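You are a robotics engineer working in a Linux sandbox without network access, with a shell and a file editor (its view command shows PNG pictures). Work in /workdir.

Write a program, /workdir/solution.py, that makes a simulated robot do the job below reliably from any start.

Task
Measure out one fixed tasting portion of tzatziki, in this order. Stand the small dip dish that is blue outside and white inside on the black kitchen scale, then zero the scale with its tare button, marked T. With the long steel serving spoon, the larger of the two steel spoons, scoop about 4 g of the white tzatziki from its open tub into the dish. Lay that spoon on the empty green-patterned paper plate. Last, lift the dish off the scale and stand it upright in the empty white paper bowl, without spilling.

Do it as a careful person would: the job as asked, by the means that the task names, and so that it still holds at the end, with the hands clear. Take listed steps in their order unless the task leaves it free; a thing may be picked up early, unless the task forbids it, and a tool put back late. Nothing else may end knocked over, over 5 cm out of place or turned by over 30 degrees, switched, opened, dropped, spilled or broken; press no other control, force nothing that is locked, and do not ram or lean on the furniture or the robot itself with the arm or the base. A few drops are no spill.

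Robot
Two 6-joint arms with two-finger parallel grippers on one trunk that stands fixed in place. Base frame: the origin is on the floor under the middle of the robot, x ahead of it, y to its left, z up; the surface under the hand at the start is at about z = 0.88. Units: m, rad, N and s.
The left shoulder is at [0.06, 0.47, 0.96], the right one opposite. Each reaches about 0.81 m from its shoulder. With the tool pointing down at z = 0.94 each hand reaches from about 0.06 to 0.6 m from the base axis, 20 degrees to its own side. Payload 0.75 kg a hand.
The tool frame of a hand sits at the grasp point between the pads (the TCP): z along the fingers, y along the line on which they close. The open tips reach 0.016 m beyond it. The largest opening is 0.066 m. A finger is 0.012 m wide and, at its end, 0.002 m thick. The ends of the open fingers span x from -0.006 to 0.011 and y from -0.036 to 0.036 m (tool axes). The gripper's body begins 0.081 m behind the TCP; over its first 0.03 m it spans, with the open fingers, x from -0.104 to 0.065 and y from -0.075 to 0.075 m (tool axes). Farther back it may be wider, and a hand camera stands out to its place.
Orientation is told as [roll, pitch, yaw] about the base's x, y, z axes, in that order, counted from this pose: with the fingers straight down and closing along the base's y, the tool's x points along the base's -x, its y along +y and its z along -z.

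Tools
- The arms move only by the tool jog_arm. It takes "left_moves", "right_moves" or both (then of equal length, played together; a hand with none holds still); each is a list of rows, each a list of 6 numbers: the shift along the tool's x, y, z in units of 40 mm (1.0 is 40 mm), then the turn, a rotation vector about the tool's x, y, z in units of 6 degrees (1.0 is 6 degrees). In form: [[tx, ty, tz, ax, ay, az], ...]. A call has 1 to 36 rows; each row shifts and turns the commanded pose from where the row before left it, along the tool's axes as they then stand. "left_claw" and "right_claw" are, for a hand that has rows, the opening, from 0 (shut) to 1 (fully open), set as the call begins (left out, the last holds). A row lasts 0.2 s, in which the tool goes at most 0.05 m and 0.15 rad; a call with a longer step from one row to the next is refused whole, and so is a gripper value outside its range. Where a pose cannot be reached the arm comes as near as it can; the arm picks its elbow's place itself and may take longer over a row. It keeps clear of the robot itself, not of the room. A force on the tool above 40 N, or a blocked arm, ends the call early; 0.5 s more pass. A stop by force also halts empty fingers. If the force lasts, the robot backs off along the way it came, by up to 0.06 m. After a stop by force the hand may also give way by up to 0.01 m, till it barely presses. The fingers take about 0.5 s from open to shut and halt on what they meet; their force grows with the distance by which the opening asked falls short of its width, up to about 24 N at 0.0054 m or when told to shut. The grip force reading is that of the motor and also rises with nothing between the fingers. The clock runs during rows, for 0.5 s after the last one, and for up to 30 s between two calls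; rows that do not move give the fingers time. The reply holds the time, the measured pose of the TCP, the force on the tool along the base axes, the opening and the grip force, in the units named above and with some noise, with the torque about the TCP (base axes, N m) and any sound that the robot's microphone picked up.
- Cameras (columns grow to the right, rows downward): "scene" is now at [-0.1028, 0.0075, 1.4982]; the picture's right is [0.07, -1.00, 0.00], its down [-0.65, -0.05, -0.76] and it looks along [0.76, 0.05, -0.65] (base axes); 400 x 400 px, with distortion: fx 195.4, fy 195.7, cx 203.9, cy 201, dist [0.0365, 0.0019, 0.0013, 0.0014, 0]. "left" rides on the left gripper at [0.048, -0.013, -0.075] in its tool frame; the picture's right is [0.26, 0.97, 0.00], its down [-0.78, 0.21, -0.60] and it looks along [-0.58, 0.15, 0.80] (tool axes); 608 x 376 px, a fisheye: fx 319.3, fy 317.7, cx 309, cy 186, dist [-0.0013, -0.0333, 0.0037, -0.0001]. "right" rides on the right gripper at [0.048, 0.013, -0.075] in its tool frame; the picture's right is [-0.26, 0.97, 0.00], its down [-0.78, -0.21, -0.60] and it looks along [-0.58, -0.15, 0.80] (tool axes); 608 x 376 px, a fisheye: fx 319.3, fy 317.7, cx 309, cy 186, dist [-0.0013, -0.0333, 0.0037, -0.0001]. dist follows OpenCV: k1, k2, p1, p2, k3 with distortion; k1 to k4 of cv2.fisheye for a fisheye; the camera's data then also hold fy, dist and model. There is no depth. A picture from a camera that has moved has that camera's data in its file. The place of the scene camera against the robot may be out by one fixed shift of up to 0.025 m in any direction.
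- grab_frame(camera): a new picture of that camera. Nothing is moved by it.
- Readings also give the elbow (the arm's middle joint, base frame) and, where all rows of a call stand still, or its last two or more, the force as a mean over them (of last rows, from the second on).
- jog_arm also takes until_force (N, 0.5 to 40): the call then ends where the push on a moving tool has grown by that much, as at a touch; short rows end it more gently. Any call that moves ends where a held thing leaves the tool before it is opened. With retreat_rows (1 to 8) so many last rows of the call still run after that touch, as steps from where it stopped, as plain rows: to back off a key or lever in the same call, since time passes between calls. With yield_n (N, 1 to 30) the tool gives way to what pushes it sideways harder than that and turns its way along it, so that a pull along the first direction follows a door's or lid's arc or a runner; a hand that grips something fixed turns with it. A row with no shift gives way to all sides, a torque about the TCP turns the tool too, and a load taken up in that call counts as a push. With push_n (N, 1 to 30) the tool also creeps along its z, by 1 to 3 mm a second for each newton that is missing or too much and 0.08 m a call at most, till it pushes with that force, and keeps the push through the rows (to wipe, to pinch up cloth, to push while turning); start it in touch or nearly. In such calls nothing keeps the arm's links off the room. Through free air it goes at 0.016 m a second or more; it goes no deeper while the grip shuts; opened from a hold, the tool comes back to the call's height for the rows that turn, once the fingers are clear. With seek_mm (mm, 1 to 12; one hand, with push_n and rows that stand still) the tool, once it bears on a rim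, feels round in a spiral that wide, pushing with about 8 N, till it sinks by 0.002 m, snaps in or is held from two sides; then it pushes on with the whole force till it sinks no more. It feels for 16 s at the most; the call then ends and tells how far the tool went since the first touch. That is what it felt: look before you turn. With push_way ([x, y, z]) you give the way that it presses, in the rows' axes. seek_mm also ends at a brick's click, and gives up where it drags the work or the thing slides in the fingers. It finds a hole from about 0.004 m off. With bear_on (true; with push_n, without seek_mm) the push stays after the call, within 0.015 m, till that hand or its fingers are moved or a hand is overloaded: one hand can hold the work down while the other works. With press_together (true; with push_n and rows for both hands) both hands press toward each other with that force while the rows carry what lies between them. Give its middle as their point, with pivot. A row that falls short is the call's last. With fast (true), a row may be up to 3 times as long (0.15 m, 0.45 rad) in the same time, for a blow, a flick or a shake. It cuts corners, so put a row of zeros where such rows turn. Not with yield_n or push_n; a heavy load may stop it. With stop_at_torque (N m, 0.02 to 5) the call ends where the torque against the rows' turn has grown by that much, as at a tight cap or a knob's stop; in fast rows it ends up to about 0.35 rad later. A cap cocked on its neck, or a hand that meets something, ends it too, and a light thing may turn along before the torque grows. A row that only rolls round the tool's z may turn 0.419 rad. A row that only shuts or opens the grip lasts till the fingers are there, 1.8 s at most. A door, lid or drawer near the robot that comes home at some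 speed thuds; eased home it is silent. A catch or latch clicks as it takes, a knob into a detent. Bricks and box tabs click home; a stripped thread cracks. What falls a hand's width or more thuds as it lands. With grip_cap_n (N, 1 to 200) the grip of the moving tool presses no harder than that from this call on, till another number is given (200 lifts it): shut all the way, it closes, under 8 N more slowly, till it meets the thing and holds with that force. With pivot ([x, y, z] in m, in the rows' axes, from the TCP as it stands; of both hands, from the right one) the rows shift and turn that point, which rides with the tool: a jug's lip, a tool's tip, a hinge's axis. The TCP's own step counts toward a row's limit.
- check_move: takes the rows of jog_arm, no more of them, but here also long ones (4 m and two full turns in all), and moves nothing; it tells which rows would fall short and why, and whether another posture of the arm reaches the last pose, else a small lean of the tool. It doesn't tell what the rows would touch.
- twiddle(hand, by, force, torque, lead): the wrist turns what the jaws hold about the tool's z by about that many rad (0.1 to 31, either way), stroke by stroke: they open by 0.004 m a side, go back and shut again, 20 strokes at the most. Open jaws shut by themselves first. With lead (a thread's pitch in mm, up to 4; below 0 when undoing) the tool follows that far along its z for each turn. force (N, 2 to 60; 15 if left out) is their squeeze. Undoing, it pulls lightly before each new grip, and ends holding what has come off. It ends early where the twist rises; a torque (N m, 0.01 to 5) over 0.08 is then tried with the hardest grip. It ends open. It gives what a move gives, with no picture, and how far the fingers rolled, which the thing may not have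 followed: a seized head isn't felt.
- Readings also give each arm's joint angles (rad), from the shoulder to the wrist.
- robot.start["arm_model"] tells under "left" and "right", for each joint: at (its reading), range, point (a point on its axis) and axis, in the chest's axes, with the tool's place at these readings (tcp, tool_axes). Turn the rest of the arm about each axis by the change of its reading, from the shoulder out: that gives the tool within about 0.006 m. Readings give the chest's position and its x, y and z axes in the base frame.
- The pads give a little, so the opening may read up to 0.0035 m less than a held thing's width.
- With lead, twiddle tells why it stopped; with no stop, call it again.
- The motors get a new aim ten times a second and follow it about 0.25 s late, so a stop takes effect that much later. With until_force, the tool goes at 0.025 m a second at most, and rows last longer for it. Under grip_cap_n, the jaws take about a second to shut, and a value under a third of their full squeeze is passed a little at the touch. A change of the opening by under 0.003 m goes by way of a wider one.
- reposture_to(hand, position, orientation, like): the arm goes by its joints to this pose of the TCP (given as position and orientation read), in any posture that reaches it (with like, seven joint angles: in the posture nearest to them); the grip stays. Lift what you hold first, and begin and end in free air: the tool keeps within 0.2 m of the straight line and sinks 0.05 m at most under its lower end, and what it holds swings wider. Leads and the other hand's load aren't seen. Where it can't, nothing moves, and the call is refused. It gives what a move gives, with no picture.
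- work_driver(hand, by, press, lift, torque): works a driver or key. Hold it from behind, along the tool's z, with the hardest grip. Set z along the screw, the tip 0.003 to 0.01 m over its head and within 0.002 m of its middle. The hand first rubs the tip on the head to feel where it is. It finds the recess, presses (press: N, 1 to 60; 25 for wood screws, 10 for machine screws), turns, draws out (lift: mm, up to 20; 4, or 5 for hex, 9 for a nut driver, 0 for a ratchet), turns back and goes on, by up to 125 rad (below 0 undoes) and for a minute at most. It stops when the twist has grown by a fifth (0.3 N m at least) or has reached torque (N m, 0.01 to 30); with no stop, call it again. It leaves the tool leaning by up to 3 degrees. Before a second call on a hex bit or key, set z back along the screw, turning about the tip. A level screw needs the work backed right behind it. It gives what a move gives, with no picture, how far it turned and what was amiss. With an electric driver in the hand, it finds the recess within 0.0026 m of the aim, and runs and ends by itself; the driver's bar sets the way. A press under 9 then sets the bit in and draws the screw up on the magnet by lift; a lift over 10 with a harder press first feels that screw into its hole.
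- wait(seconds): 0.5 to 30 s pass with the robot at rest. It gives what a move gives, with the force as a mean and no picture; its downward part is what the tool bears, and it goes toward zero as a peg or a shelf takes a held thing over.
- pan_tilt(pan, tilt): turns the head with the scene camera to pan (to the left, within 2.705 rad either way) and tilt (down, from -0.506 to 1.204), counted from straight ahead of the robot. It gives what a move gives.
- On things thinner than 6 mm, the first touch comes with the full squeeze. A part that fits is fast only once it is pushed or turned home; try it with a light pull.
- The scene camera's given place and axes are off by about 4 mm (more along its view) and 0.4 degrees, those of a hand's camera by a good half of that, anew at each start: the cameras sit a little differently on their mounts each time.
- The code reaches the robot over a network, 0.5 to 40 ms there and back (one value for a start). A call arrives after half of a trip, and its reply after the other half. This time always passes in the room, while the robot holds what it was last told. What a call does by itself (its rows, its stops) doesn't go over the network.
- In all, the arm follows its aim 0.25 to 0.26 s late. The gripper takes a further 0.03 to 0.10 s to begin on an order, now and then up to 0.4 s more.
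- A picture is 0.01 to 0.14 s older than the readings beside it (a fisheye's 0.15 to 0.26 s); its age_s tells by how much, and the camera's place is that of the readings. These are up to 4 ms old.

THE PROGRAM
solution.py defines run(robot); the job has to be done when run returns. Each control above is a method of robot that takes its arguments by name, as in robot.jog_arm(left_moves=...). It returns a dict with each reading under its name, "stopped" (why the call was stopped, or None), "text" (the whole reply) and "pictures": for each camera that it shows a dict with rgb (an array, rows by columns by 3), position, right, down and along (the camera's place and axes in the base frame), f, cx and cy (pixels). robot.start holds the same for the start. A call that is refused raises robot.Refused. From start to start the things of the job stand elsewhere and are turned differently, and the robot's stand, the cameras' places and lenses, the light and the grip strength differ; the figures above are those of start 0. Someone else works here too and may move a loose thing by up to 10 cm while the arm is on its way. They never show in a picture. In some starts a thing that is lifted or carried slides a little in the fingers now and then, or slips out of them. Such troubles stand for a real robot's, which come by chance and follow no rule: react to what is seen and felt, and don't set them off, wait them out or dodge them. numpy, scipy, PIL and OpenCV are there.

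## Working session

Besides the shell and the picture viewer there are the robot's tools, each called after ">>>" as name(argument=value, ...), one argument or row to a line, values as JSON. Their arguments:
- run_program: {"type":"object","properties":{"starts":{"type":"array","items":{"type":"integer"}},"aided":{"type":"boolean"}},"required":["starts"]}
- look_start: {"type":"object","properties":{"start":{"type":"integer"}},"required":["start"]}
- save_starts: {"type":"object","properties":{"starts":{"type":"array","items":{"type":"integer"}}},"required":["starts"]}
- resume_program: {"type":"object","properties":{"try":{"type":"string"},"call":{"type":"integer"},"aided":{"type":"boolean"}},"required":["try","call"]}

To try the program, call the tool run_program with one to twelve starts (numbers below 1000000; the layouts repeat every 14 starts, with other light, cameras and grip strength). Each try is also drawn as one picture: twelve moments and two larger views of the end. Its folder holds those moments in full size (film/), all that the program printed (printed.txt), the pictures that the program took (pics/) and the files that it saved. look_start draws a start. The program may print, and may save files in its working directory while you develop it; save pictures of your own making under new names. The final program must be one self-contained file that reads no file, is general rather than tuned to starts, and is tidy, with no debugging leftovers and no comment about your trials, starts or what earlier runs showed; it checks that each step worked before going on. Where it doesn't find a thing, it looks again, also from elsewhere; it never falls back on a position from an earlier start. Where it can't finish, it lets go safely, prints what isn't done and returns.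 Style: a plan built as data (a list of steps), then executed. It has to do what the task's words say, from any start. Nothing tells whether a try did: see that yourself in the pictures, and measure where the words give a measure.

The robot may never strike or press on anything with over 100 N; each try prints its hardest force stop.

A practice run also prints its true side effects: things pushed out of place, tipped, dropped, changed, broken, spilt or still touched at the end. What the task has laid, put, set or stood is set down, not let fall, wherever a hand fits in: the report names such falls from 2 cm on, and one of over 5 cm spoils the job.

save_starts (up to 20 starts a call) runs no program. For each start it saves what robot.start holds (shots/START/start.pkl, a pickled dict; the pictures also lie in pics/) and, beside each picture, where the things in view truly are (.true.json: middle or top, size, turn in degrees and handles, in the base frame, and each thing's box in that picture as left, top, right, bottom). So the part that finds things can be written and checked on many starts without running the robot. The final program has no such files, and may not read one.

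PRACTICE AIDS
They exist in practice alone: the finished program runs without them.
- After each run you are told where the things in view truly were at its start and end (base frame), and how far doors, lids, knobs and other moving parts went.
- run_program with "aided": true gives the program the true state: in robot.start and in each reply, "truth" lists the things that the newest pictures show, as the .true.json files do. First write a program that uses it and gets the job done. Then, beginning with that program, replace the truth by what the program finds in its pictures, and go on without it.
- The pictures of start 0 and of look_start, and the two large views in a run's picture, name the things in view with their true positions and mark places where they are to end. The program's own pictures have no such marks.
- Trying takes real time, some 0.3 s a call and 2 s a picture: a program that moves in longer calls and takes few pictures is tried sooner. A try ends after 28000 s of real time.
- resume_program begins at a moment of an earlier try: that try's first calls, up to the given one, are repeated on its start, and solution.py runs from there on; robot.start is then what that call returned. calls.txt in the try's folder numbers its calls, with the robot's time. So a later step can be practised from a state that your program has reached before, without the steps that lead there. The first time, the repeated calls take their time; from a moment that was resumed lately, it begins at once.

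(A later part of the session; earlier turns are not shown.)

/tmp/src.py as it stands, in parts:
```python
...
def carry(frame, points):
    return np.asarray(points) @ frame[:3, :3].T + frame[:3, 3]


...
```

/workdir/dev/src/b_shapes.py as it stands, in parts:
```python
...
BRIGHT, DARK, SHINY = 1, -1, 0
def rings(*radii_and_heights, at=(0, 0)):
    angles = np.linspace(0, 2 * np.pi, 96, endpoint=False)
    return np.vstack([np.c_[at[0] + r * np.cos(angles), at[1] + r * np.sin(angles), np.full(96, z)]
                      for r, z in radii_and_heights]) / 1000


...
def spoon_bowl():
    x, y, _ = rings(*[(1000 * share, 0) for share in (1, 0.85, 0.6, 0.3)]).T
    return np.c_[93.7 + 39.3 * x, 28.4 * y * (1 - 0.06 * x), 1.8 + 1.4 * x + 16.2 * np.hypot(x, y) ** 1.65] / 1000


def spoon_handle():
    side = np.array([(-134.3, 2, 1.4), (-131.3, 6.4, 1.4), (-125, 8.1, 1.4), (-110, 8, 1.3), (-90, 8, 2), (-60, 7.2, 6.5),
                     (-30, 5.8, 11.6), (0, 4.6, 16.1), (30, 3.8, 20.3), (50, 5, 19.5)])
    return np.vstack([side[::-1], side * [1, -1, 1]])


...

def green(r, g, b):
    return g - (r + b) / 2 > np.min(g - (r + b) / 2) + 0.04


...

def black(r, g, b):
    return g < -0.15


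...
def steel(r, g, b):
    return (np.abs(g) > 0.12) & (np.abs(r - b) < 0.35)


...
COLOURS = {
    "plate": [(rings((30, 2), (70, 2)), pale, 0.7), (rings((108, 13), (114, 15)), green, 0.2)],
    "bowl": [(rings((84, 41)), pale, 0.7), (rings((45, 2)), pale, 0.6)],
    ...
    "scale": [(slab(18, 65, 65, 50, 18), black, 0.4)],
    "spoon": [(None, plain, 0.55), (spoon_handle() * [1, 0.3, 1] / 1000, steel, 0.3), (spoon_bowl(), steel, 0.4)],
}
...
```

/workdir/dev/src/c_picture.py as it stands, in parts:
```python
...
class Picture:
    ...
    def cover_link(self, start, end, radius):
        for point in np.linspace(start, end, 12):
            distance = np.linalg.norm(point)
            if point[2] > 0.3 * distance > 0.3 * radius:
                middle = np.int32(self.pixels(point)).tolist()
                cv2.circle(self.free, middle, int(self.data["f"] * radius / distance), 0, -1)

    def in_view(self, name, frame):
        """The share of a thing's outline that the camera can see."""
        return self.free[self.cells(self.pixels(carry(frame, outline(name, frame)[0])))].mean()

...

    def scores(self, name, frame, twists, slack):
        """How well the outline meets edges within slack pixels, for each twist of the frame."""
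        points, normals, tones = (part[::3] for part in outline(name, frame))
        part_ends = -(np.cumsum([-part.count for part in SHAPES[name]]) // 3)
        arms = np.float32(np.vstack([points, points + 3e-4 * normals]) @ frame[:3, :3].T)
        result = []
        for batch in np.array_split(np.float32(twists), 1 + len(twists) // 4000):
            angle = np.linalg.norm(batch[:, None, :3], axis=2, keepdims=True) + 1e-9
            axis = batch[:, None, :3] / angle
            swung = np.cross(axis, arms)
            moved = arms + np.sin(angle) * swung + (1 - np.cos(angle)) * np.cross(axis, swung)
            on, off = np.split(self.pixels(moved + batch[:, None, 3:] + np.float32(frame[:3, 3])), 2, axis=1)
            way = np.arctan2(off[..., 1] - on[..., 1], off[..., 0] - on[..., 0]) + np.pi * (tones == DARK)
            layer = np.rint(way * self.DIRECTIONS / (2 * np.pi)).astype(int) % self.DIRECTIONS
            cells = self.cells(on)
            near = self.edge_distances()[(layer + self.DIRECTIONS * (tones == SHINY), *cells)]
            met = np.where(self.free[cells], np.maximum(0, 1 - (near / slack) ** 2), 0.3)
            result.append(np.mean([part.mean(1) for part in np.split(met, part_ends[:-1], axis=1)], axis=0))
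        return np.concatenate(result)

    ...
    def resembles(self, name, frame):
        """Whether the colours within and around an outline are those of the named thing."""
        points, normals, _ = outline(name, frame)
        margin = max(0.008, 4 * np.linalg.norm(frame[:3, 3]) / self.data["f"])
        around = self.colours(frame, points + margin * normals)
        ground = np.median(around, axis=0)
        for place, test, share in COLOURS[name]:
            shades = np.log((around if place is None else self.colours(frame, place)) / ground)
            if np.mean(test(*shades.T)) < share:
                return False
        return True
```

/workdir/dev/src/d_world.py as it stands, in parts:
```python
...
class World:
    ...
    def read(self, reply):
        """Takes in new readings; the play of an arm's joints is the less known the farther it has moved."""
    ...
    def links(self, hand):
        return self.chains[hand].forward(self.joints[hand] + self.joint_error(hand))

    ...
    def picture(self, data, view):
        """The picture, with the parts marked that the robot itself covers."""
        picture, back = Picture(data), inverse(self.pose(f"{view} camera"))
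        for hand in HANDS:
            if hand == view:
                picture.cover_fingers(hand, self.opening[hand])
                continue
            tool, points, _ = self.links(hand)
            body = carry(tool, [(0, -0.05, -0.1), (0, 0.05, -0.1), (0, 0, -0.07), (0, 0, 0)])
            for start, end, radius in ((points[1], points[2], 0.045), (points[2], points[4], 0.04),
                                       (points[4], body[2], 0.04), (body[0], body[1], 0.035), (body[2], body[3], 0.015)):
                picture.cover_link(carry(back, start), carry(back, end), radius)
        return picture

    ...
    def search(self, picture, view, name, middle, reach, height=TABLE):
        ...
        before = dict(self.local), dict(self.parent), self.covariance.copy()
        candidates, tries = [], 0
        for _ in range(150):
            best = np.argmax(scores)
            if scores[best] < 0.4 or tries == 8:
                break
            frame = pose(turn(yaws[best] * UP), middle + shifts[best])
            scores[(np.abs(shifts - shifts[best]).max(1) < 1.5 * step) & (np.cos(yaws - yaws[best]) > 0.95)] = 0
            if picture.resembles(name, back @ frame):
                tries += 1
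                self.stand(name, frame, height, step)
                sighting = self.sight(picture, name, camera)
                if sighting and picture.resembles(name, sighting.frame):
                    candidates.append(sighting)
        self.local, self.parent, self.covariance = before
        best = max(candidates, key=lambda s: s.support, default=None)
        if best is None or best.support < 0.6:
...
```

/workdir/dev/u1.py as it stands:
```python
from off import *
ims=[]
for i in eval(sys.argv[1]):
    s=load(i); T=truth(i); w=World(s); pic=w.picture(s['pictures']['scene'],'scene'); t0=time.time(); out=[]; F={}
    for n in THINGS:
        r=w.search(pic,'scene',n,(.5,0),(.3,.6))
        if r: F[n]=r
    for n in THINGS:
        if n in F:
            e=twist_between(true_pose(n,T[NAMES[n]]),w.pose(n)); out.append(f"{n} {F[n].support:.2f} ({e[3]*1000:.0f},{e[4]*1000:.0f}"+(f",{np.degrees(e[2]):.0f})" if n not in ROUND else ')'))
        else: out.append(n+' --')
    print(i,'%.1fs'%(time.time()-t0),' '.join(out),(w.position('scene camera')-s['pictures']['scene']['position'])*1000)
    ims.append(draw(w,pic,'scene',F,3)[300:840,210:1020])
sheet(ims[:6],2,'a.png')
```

View /workdir/view/a.png

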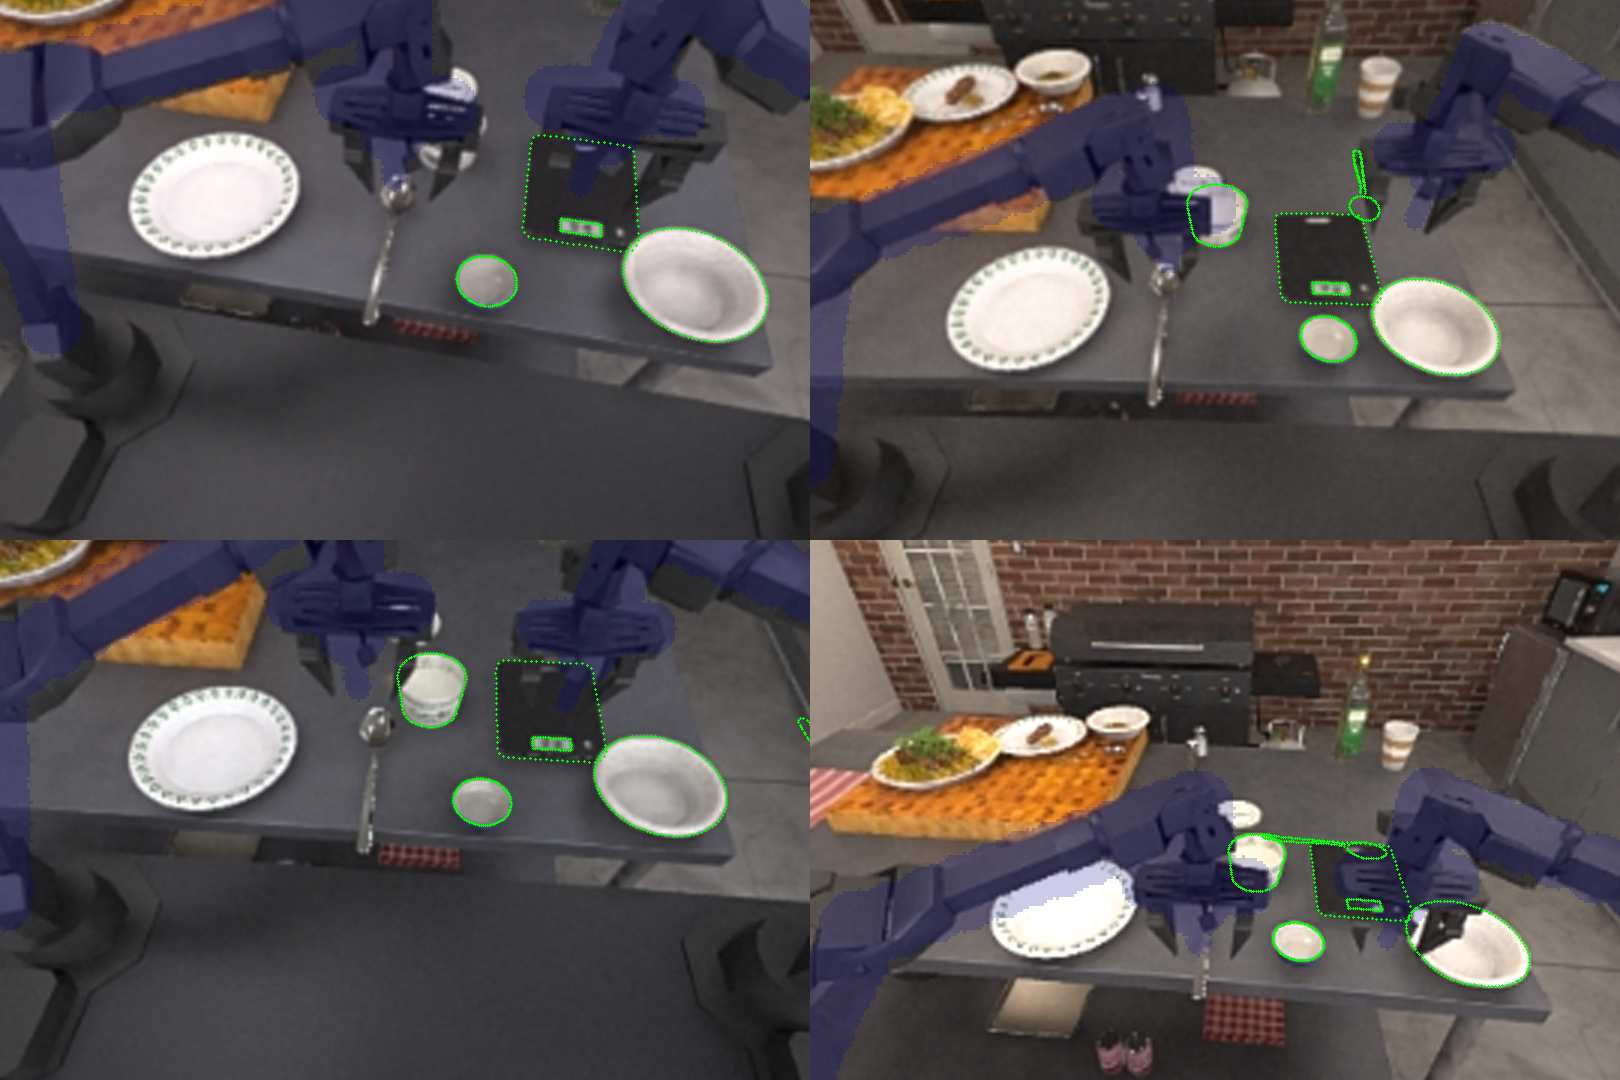

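```bash
cd /workdir/dev; python3 - <<'E'
s=open('src/b_shapes.py').read()
a=s.index('def green'); b=s.index('def black'); s=s[:a]+s[b:]
s=s.replace('''    return (np.abs(g) > 0.12) & (np.abs(r - b) < 0.35)''','''    return (g > 0.15) & (np.abs(r - b) < 0.35)''')
s=s.replace('''[(rings((30, 2), (70, 2)), pale, 0.7), (rings((108, 13), (114, 15)), green, 0.2)]''','''[(rings((30, 2), (70, 2)), pale, 0.7)]''')
s=s.replace('''(spoon_handle() * [1, 0.3, 1] / 1000, steel, 0.3), (spoon_bowl(), steel, 0.4)]''','''(spoon_handle() * [1, 0.6, 1] / 1000, steel, 0.25), (spoon_bowl(), steel, 0.25)]''')
open('src/b_shapes.py','w').write(s)
s=open('src/c_picture.py').read()
s=s.replace('def scores(self, name, frame, twists, slack):','def scores(self, name, frame, twists, slack, dark_ground=False):')
s=s.replace('''self.DIRECTIONS * (tones == SHINY), *cells)]''','''self.DIRECTIONS * (tones == SHINY) * (not dark_ground), *cells)]''')
s=s.replace("if np.mean(test(*shades.T)) < share:","if not np.mean(test(*shades.T)) >= share:")
open('src/c_picture.py','w').write(s)
s=open('src/d_world.py').read()
s=s.replace("twists, slack)","twists, slack, dark_ground=True)")
a=s.index('            body = carry(tool'); b=s.index('        return picture')
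s=s[:a]+'''            links = [(points[1], points[2], 0.04), (points[2], points[4], 0.035), (points[4], points[5], 0.04),
                     (*carry(tool, [(0, -0.05, -0.095), (0, 0.05, -0.095)]), 0.033)]
            for y in (-self.opening[hand] / 2, self.opening[hand] / 2):
                links.append((*carry(tool, [(0, y + np.copysign(0.01, y), -0.06), (0, y, 0.005)]), 0.013))
            for start, end, radius in links:
                picture.cover_link(carry(back, start), carry(back, end), radius)
'''+s[b:]
s=s.replace("            if picture.resembles(name, back @ frame):","            if picture.in_view(name, back @ frame) > 0.6 and picture.resembles(name, back @ frame):")
open('src/d_world.py','w').write(s)
E
python3 u1.py "range(20)"
```

```text
0 3.5s plate 1.00 (13,1) bowl 0.99 (12,4) tub 1.00 (12,3) dish 1.00 (13,3) scale 0.80 (12,3,-0) spoon -- [0.62 0.5  1.87]
1 2.1s plate 1.00 (17,2) bowl 1.00 (21,5) tub 0.96 (20,5) dish 1.00 (20,4) scale 0.85 (21,7,1) spoon 0.76 (21,3,-0) [ 1.25  0.13 -1.03]
2 1.6s plate 1.00 (-26,-0) bowl 1.00 (-24,5) tub -- dish 1.00 (-24,3) scale 0.79 (-25,5,-0) spoon 0.81 (-26,4,1) [0.86 0.14 6.62]
3 2.8s plate 1.00 (-15,2) bowl 1.00 (-15,4) tub 0.78 (-15,4) dish 1.00 (-14,4) scale 0.78 (-16,5,0) spoon 0.85 (-15,3,0) [0.31 0.29 3.56]
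4 2.4s plate 1.00 (-16,-15) bowl 1.00 (-14,-12) tub -- dish 1.00 (-14,-14) scale 0.72 (-15,-12,-1) spoon 0.79 (-15,-13,0) [0.83 0.42 0.64]
5 1.6s plate 1.00 (-8,4) bowl 1.00 (-7,4) tub -- dish 1.00 (-7,5) scale 0.82 (-5,4,-0) spoon 0.75 (-11,5,-1) [ 0.13 -0.51  2.19]
6 1.5s plate 1.00 (-10,16) bowl 1.00 (-4,21) tub 0.95 (-9,21) dish 1.00 (-6,21) scale 0.84 (-5,21,0) spoon 0.74 (-9,19,-0) [ 1.68 -0.36 -2.  ]
7 3.1s plate 1.00 (-5,14) bowl 1.00 (-5,15) tub -- dish 1.00 (-5,15) scale 0.82 (-4,16,-0) spoon 0.79 (-3,16,-0) [0.53 0.07 2.18]
8 2.6s plate 1.00 (18,-2) bowl 1.00 (13,3) tub 0.93 (15,-0) dish 1.00 (15,2) scale 0.74 (13,1,-1) spoon 0.70 (15,0,1) [-0.17  0.28  3.57]
9 1.9s plate 1.00 (-19,-8) bowl 1.00 (-17,-6) tub -- dish 1.00 (-17,-6) scale 0.85 (-18,-5,0) spoon -- [0.06 0.13 6.51]
10 2.8s plate -- bowl 0.80 (4,-12) tub 0.93 (3,-9) dish 1.00 (4,-9) scale -- spoon -- [ 0.24 -0.04  2.43]
11 2.9s plate 1.00 (-14,6) bowl 1.00 (-8,9) tub 0.91 (-12,9) dish 1.00 (-9,8) scale 0.84 (-10,9,0) spoon 0.70 (-12,8,-0) [ 0.52 -0.23  3.36]
12 1.7s plate 1.00 (-18,13) bowl 1.00 (-19,19) tub 0.63 (-20,17) dish 1.00 (-17,17) scale 0.72 (-19,21,2) spoon 0.71 (-17,15,-0) [ 0.79  0.29 -3.12]
13 3.5s plate 1.00 (-1,12) bowl 1.00 (4,16) tub 0.78 (1,16) dish 1.00 (3,14) scale 0.81 (3,16,0) spoon 0.79 (3,13,0) [ 1.46  0.15 -6.63]
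14 2.7s plate 1.00 (14,1) bowl 1.00 (13,4) tub 1.00 (13,3) dish 1.00 (13,3) scale 0.79 (13,3,-0) spoon 0.80 (12,1,1) [ 2.38  0.3  -1.14]
15 2.1s plate 1.00 (8,8) bowl 1.00 (10,10) tub 1.00 (9,11) dish 1.00 (10,9) scale 0.84 (10,11,0) spoon 0.76 (8,9,0) [-0.03  0.21  3.84]
16 2.2s plate 0.97 (11,-1) bowl 1.00 (10,0) tub 0.76 (92,16) dish 1.00 (11,0) scale 0.78 (11,-0,0) spoon 0.78 (12,1,0) [0.62 0.24 1.04]
17 2.1s plate 1.00 (-14,-2) bowl 1.00 (-8,2) tub 0.72 (-12,0) dish 1.00 (-10,0) scale 0.79 (-9,2,0) spoon 0.82 (-12,-1,0) [0.5  0.16 4.45]
18 4.4s plate 1.00 (-19,5) bowl 1.00 (-16,14) tub 0.88 (-21,10) dish 1.00 (-16,11) scale 0.69 (-18,13,1) spoon 0.75 (-17,10,-1) [ 1.13  0.3  -5.29]
19 3.4s plate 1.00 (7,-17) bowl 1.00 (6,-14) tub -- dish 1.00 (6,-15) scale 0.86 (6,-15,0) spoon 0.78 (10,-16,0) [1.31 0.14 3.76]
```

```bash
cd /workdir/dev; wc -l src/*; cat src/a_base.py src/b_shapes.py
```

```text
  103 src/a_base.py
  129 src/b_shapes.py
  183 src/c_picture.py
  229 src/d_world.py
   52 src/e_display.py
  108 src/f_body.py
  346 src/g_job.py
 1150 total
import itertools

import cv2
import numpy as np

HANDS = ("left", "right")
TABLE = 0.88
UP = np.array([0.0, 0.0, 1.0])


class Trouble(Exception):
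    """A step did not work."""


# ---------------------------------------------------------------- poses (4 x 4 matrices)

def unit(v):
    return v / (np.linalg.norm(v, axis=-1, keepdims=True) + 1e-12)


def turn(vector):
    return cv2.Rodrigues(np.array(vector, float))[0]


def about(axis, degrees):
    return turn(np.eye(3)["xyz".index(axis)] * np.radians(degrees))


def pose(rotation=np.eye(3), position=(0, 0, 0)):
    matrix = np.eye(4)
    matrix[:3, :3], matrix[:3, 3] = rotation, position
    return matrix


def pose_of_axes(axes, position):
    u, _, v = np.linalg.svd(np.array(axes, float).T)
    return pose(u @ v, position)


def inverse(frame):
    return pose(frame[:3, :3].T, -frame[:3, :3].T @ frame[:3, 3])


def carry(frame, points):
    return np.asarray(points) @ frame[:3, :3].T + frame[:3, 3]


def shifted(frame, shift):
    return pose(frame[:3, :3], frame[:3, 3] + shift)


def nudged(frame, twist):
    """The frame turned about its own origin by twist[:3] and shifted by twist[3:]."""
    return pose(turn(twist[:3]) @ frame[:3, :3], frame[:3, 3] + twist[3:])


def twist_between(start, end):
    rotation = cv2.Rodrigues(end[:3, :3] @ start[:3, :3].T)[0].ravel()
    return np.r_[rotation, end[:3, 3] - start[:3, 3]]


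def bearing(vector):
    return np.degrees(np.arctan2(vector[1], vector[0]))


def spread(degrees, metres):
    """Standard deviations of a twist."""
    return np.r_[np.radians(degrees) * np.ones(3), np.array(metres) * np.ones(3)]


class Chain:
    """Kinematics of one arm, from the model that the robot gives."""

    def __init__(self, model, chest):
        self.used = [i for i, axis in enumerate(model["axis"]) if any(axis)]
        self.home = np.array(model["at"])[self.used]
        self.limits = np.array(model["range"])[self.used].T
        self.points = np.array(model["point"])[self.used] + chest
        self.axes = unit(np.array(model["axis"])[self.used])
        self.tool = pose_of_axes(model["tool_axes"], np.array(model["tcp"]) + chest)

    def forward(self, joints):
        """The tool's pose, and a point on and the direction of each joint's axis."""
        frame, points, axes = np.eye(4), [], []
        for point, axis, angle in zip(self.points, self.axes, joints - self.home):
            points.append(carry(frame, point))
            axes.append(frame[:3, :3] @ axis)
            rotation = turn(axis * angle)
            frame = frame @ pose(rotation, point - rotation @ point)
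        return frame @ self.tool, np.array(points), np.array(axes)

    def solve(self, goal, joints):
        """Joint angles near the given ones that reach the goal, or None."""
        weights = np.array([0.2, 0.2, 0.2, 1, 1, 1])
        for _ in range(30):
            tool, points, axes = self.forward(joints)
            error = twist_between(tool, goal) * weights
            if np.linalg.norm(error) < 1e-4:
                return joints
            slope = (np.hstack([axes, np.cross(axes, tool[:3, 3] - points)]) * weights).T
            step = np.linalg.solve(slope.T @ slope + 1e-5 * np.eye(6), slope.T @ error)
            joints = np.clip(joints + step * min(1, 0.4 / np.abs(step).max()), *self.limits)
        return None


# ---------------------------------------------------------------- what the things look like
# Sizes are in mm, from the middle of a thing's foot; x runs away from its user.

BRIGHT, DARK, SHINY = 1, -1, 0


def rings(*radii_and_heights, at=(0, 0)):
    angles = np.linspace(0, 2 * np.pi, 96, endpoint=False)
    return np.vstack([np.c_[at[0] + r * np.cos(angles), at[1] + r * np.sin(angles), np.full(96, z)]
                      for r, z in radii_and_heights]) / 1000


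def slab(middle, half_x, half_y, corner, *heights):
    return np.vstack([rings(*[(corner, z) for z in heights],
                            at=(middle + i * (half_x - corner), j * (half_y - corner)))
                      for i in (-1, 1) for j in (-1, 1)])


def resampled(line, lengths, count):
    """Evenly spaced points of a polyline, and its direction at them."""
    along = np.r_[0, np.cumsum(lengths)]
    at = np.linspace(0, along[-1], count + 1)
    marks = np.stack([np.interp(at, along, column) for column in line.T], 1)
    middles = np.stack([np.interp((at[1:] + at[:-1]) / 2, along, column) for column in line.T], 1)
    return middles, np.diff(marks, axis=0)


class Solid:
    """A convex part: its outline is the hull of a cloud of points."""

    def __init__(self, tone, count, cloud):
        self.tone, self.count, self.cloud = tone, count, cloud

    def outline(self, eye):
        ahead = unit(self.cloud.mean(0) - eye)
        right = unit(np.cross(ahead, [0.01, 0.02, 1]))
        seen = (self.cloud - eye) @ np.array([right, np.cross(ahead, right), ahead]).T
        flat = seen[:, :2] / np.maximum(seen[:, 2:], 0.005)
        ring = cv2.convexHull(np.float32(flat * 1000), returnPoints=False).ravel()
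        ring = np.r_[ring, ring[0]]
        points, ways = resampled(self.cloud[ring], np.linalg.norm(np.diff(flat[ring], axis=0), axis=1), self.count)
        return points, unit(np.cross(ways, points - eye))


class Edge:
    """A part's edge, given as a polyline with the part on its left as seen from above."""

    def __init__(self, tone, count, line):
        self.tone, self.count, self.line = tone, count, np.array(line) / 1000

    def outline(self, eye):
        points, ways = resampled(self.line, np.linalg.norm(np.diff(self.line, axis=0), axis=1), self.count)
        return points, unit(np.cross(ways, eye - points))


def spoon_bowl():
    x, y, _ = rings(*[(1000 * share, 0) for share in (1, 0.85, 0.6, 0.3)]).T
    return np.c_[93.7 + 39.3 * x, 28.4 * y * (1 - 0.06 * x), 1.8 + 1.4 * x + 16.2 * np.hypot(x, y) ** 1.65] / 1000


def spoon_handle():
    side = np.array([(-134.3, 2, 1.4), (-131.3, 6.4, 1.4), (-125, 8.1, 1.4), (-110, 8, 1.3), (-90, 8, 2), (-60, 7.2, 6.5),
                     (-30, 5.8, 11.6), (0, 4.6, 16.1), (30, 3.8, 20.3), (50, 5, 19.5)])
    return np.vstack([side[::-1], side * [1, -1, 1]])


def finger_edges(hand):
    far = np.array([(19.1, 34.8, -20), (8.1, 33.1, 16.9), (-2, 33, 16.5), (-9.6, 33, -20)])
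    near = np.array([(20.6, 35, -20), (9, 32.8, 15.5), (-2, 33, 16.7), (-5.2, 33, -20)])
    one, other = (far, near) if hand == "left" else (near, far)
    return [Edge(DARK, 40, one), Edge(DARK, 40, other[::-1] * [1, -1, 1])]


SHAPES = {
    "plate": [Solid(BRIGHT, 120, rings((128.8, 20)))],
    "bowl": [Solid(BRIGHT, 100, rings((90.2, 38.9), (86.7, 42.2), (58, 0)))],
    "tub": [Solid(BRIGHT, 80, rings((55.2, 66.8), (55.2, 63.5), (47.1, 0.9)))],
    "dish": [Solid(BRIGHT, 80, rings((41.4, 29.8)))],
    "scale": [Solid(DARK, 70, slab(0, 109.9, 84, 18, 6.9, 16.3)), Solid(BRIGHT, 40, slab(-85.6, 12.2, 30.2, 0.3, 17.7))],
    "spoon": [Solid(SHINY, 36, spoon_bowl()), Edge(SHINY, 70, spoon_handle())],
    "left fingers": finger_edges("left"),
    "right fingers": finger_edges("right"),
}
THINGS = ("plate", "bowl", "tub", "dish", "scale", "spoon")
ROUND = ("plate", "bowl", "tub", "dish")


def pale(r, g, b):
    return np.minimum(r, b) > 0.3


def black(r, g, b):
    return g < -0.15


def plain(r, g, b):
    return (np.abs(g) < 0.2) & (np.abs(r - b) < 0.15)


def steel(r, g, b):
    return (g > 0.15) & (np.abs(r - b) < 0.35)


# For each thing: a place on it (None: around it), its colour against the ground, and the least share of that colour.
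COLOURS = {
    "plate": [(rings((30, 2), (70, 2)), pale, 0.7)],
    "bowl": [(rings((84, 41)), pale, 0.7), (rings((45, 2)), pale, 0.6)],
    "tub": [(rings((20, 44), (40, 44), (35, 10)), pale, 0.7)],
    "dish": [(rings((15, 28), (33, 28)), pale, 0.6)],
    "scale": [(slab(18, 65, 65, 50, 18), black, 0.4)],
    "spoon": [(None, plain, 0.55), (spoon_handle() * [1, 0.6, 1] / 1000, steel, 0.25), (spoon_bowl(), steel, 0.25)],
}

# Pixels that a hand's own fingers cover in the left camera, shut and open.
FINGER_COVER = np.array([
    [[(311, 117), (195, 164), (110, 150), (55, 376), (290, 376), (305, 150)],
     [(311, 117), (452, 218), (535, 235), (600, 376), (305, 376), (305, 150)]],
    [[(206, 94), (50, 139), (-20, 150), (-60, 376), (98, 376), (203, 124)],
     [(409, 142), (560, 241), (620, 262), (680, 376), (426, 376), (398, 166)]]])
FULL_OPENING = 0.066


def outline(name, frame):
    """Points, outward normals and tones of a thing's outline, in its own axes; frame is its pose in the camera."""
    parts = [part.outline(inverse(frame)[:3, 3]) for part in SHAPES[name]]
    tones = np.concatenate([np.full(part.count, part.tone) for part in SHAPES[name]])
    return np.vstack([p[0] for p in parts]), np.vstack([p[1] for p in parts]), tones
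```

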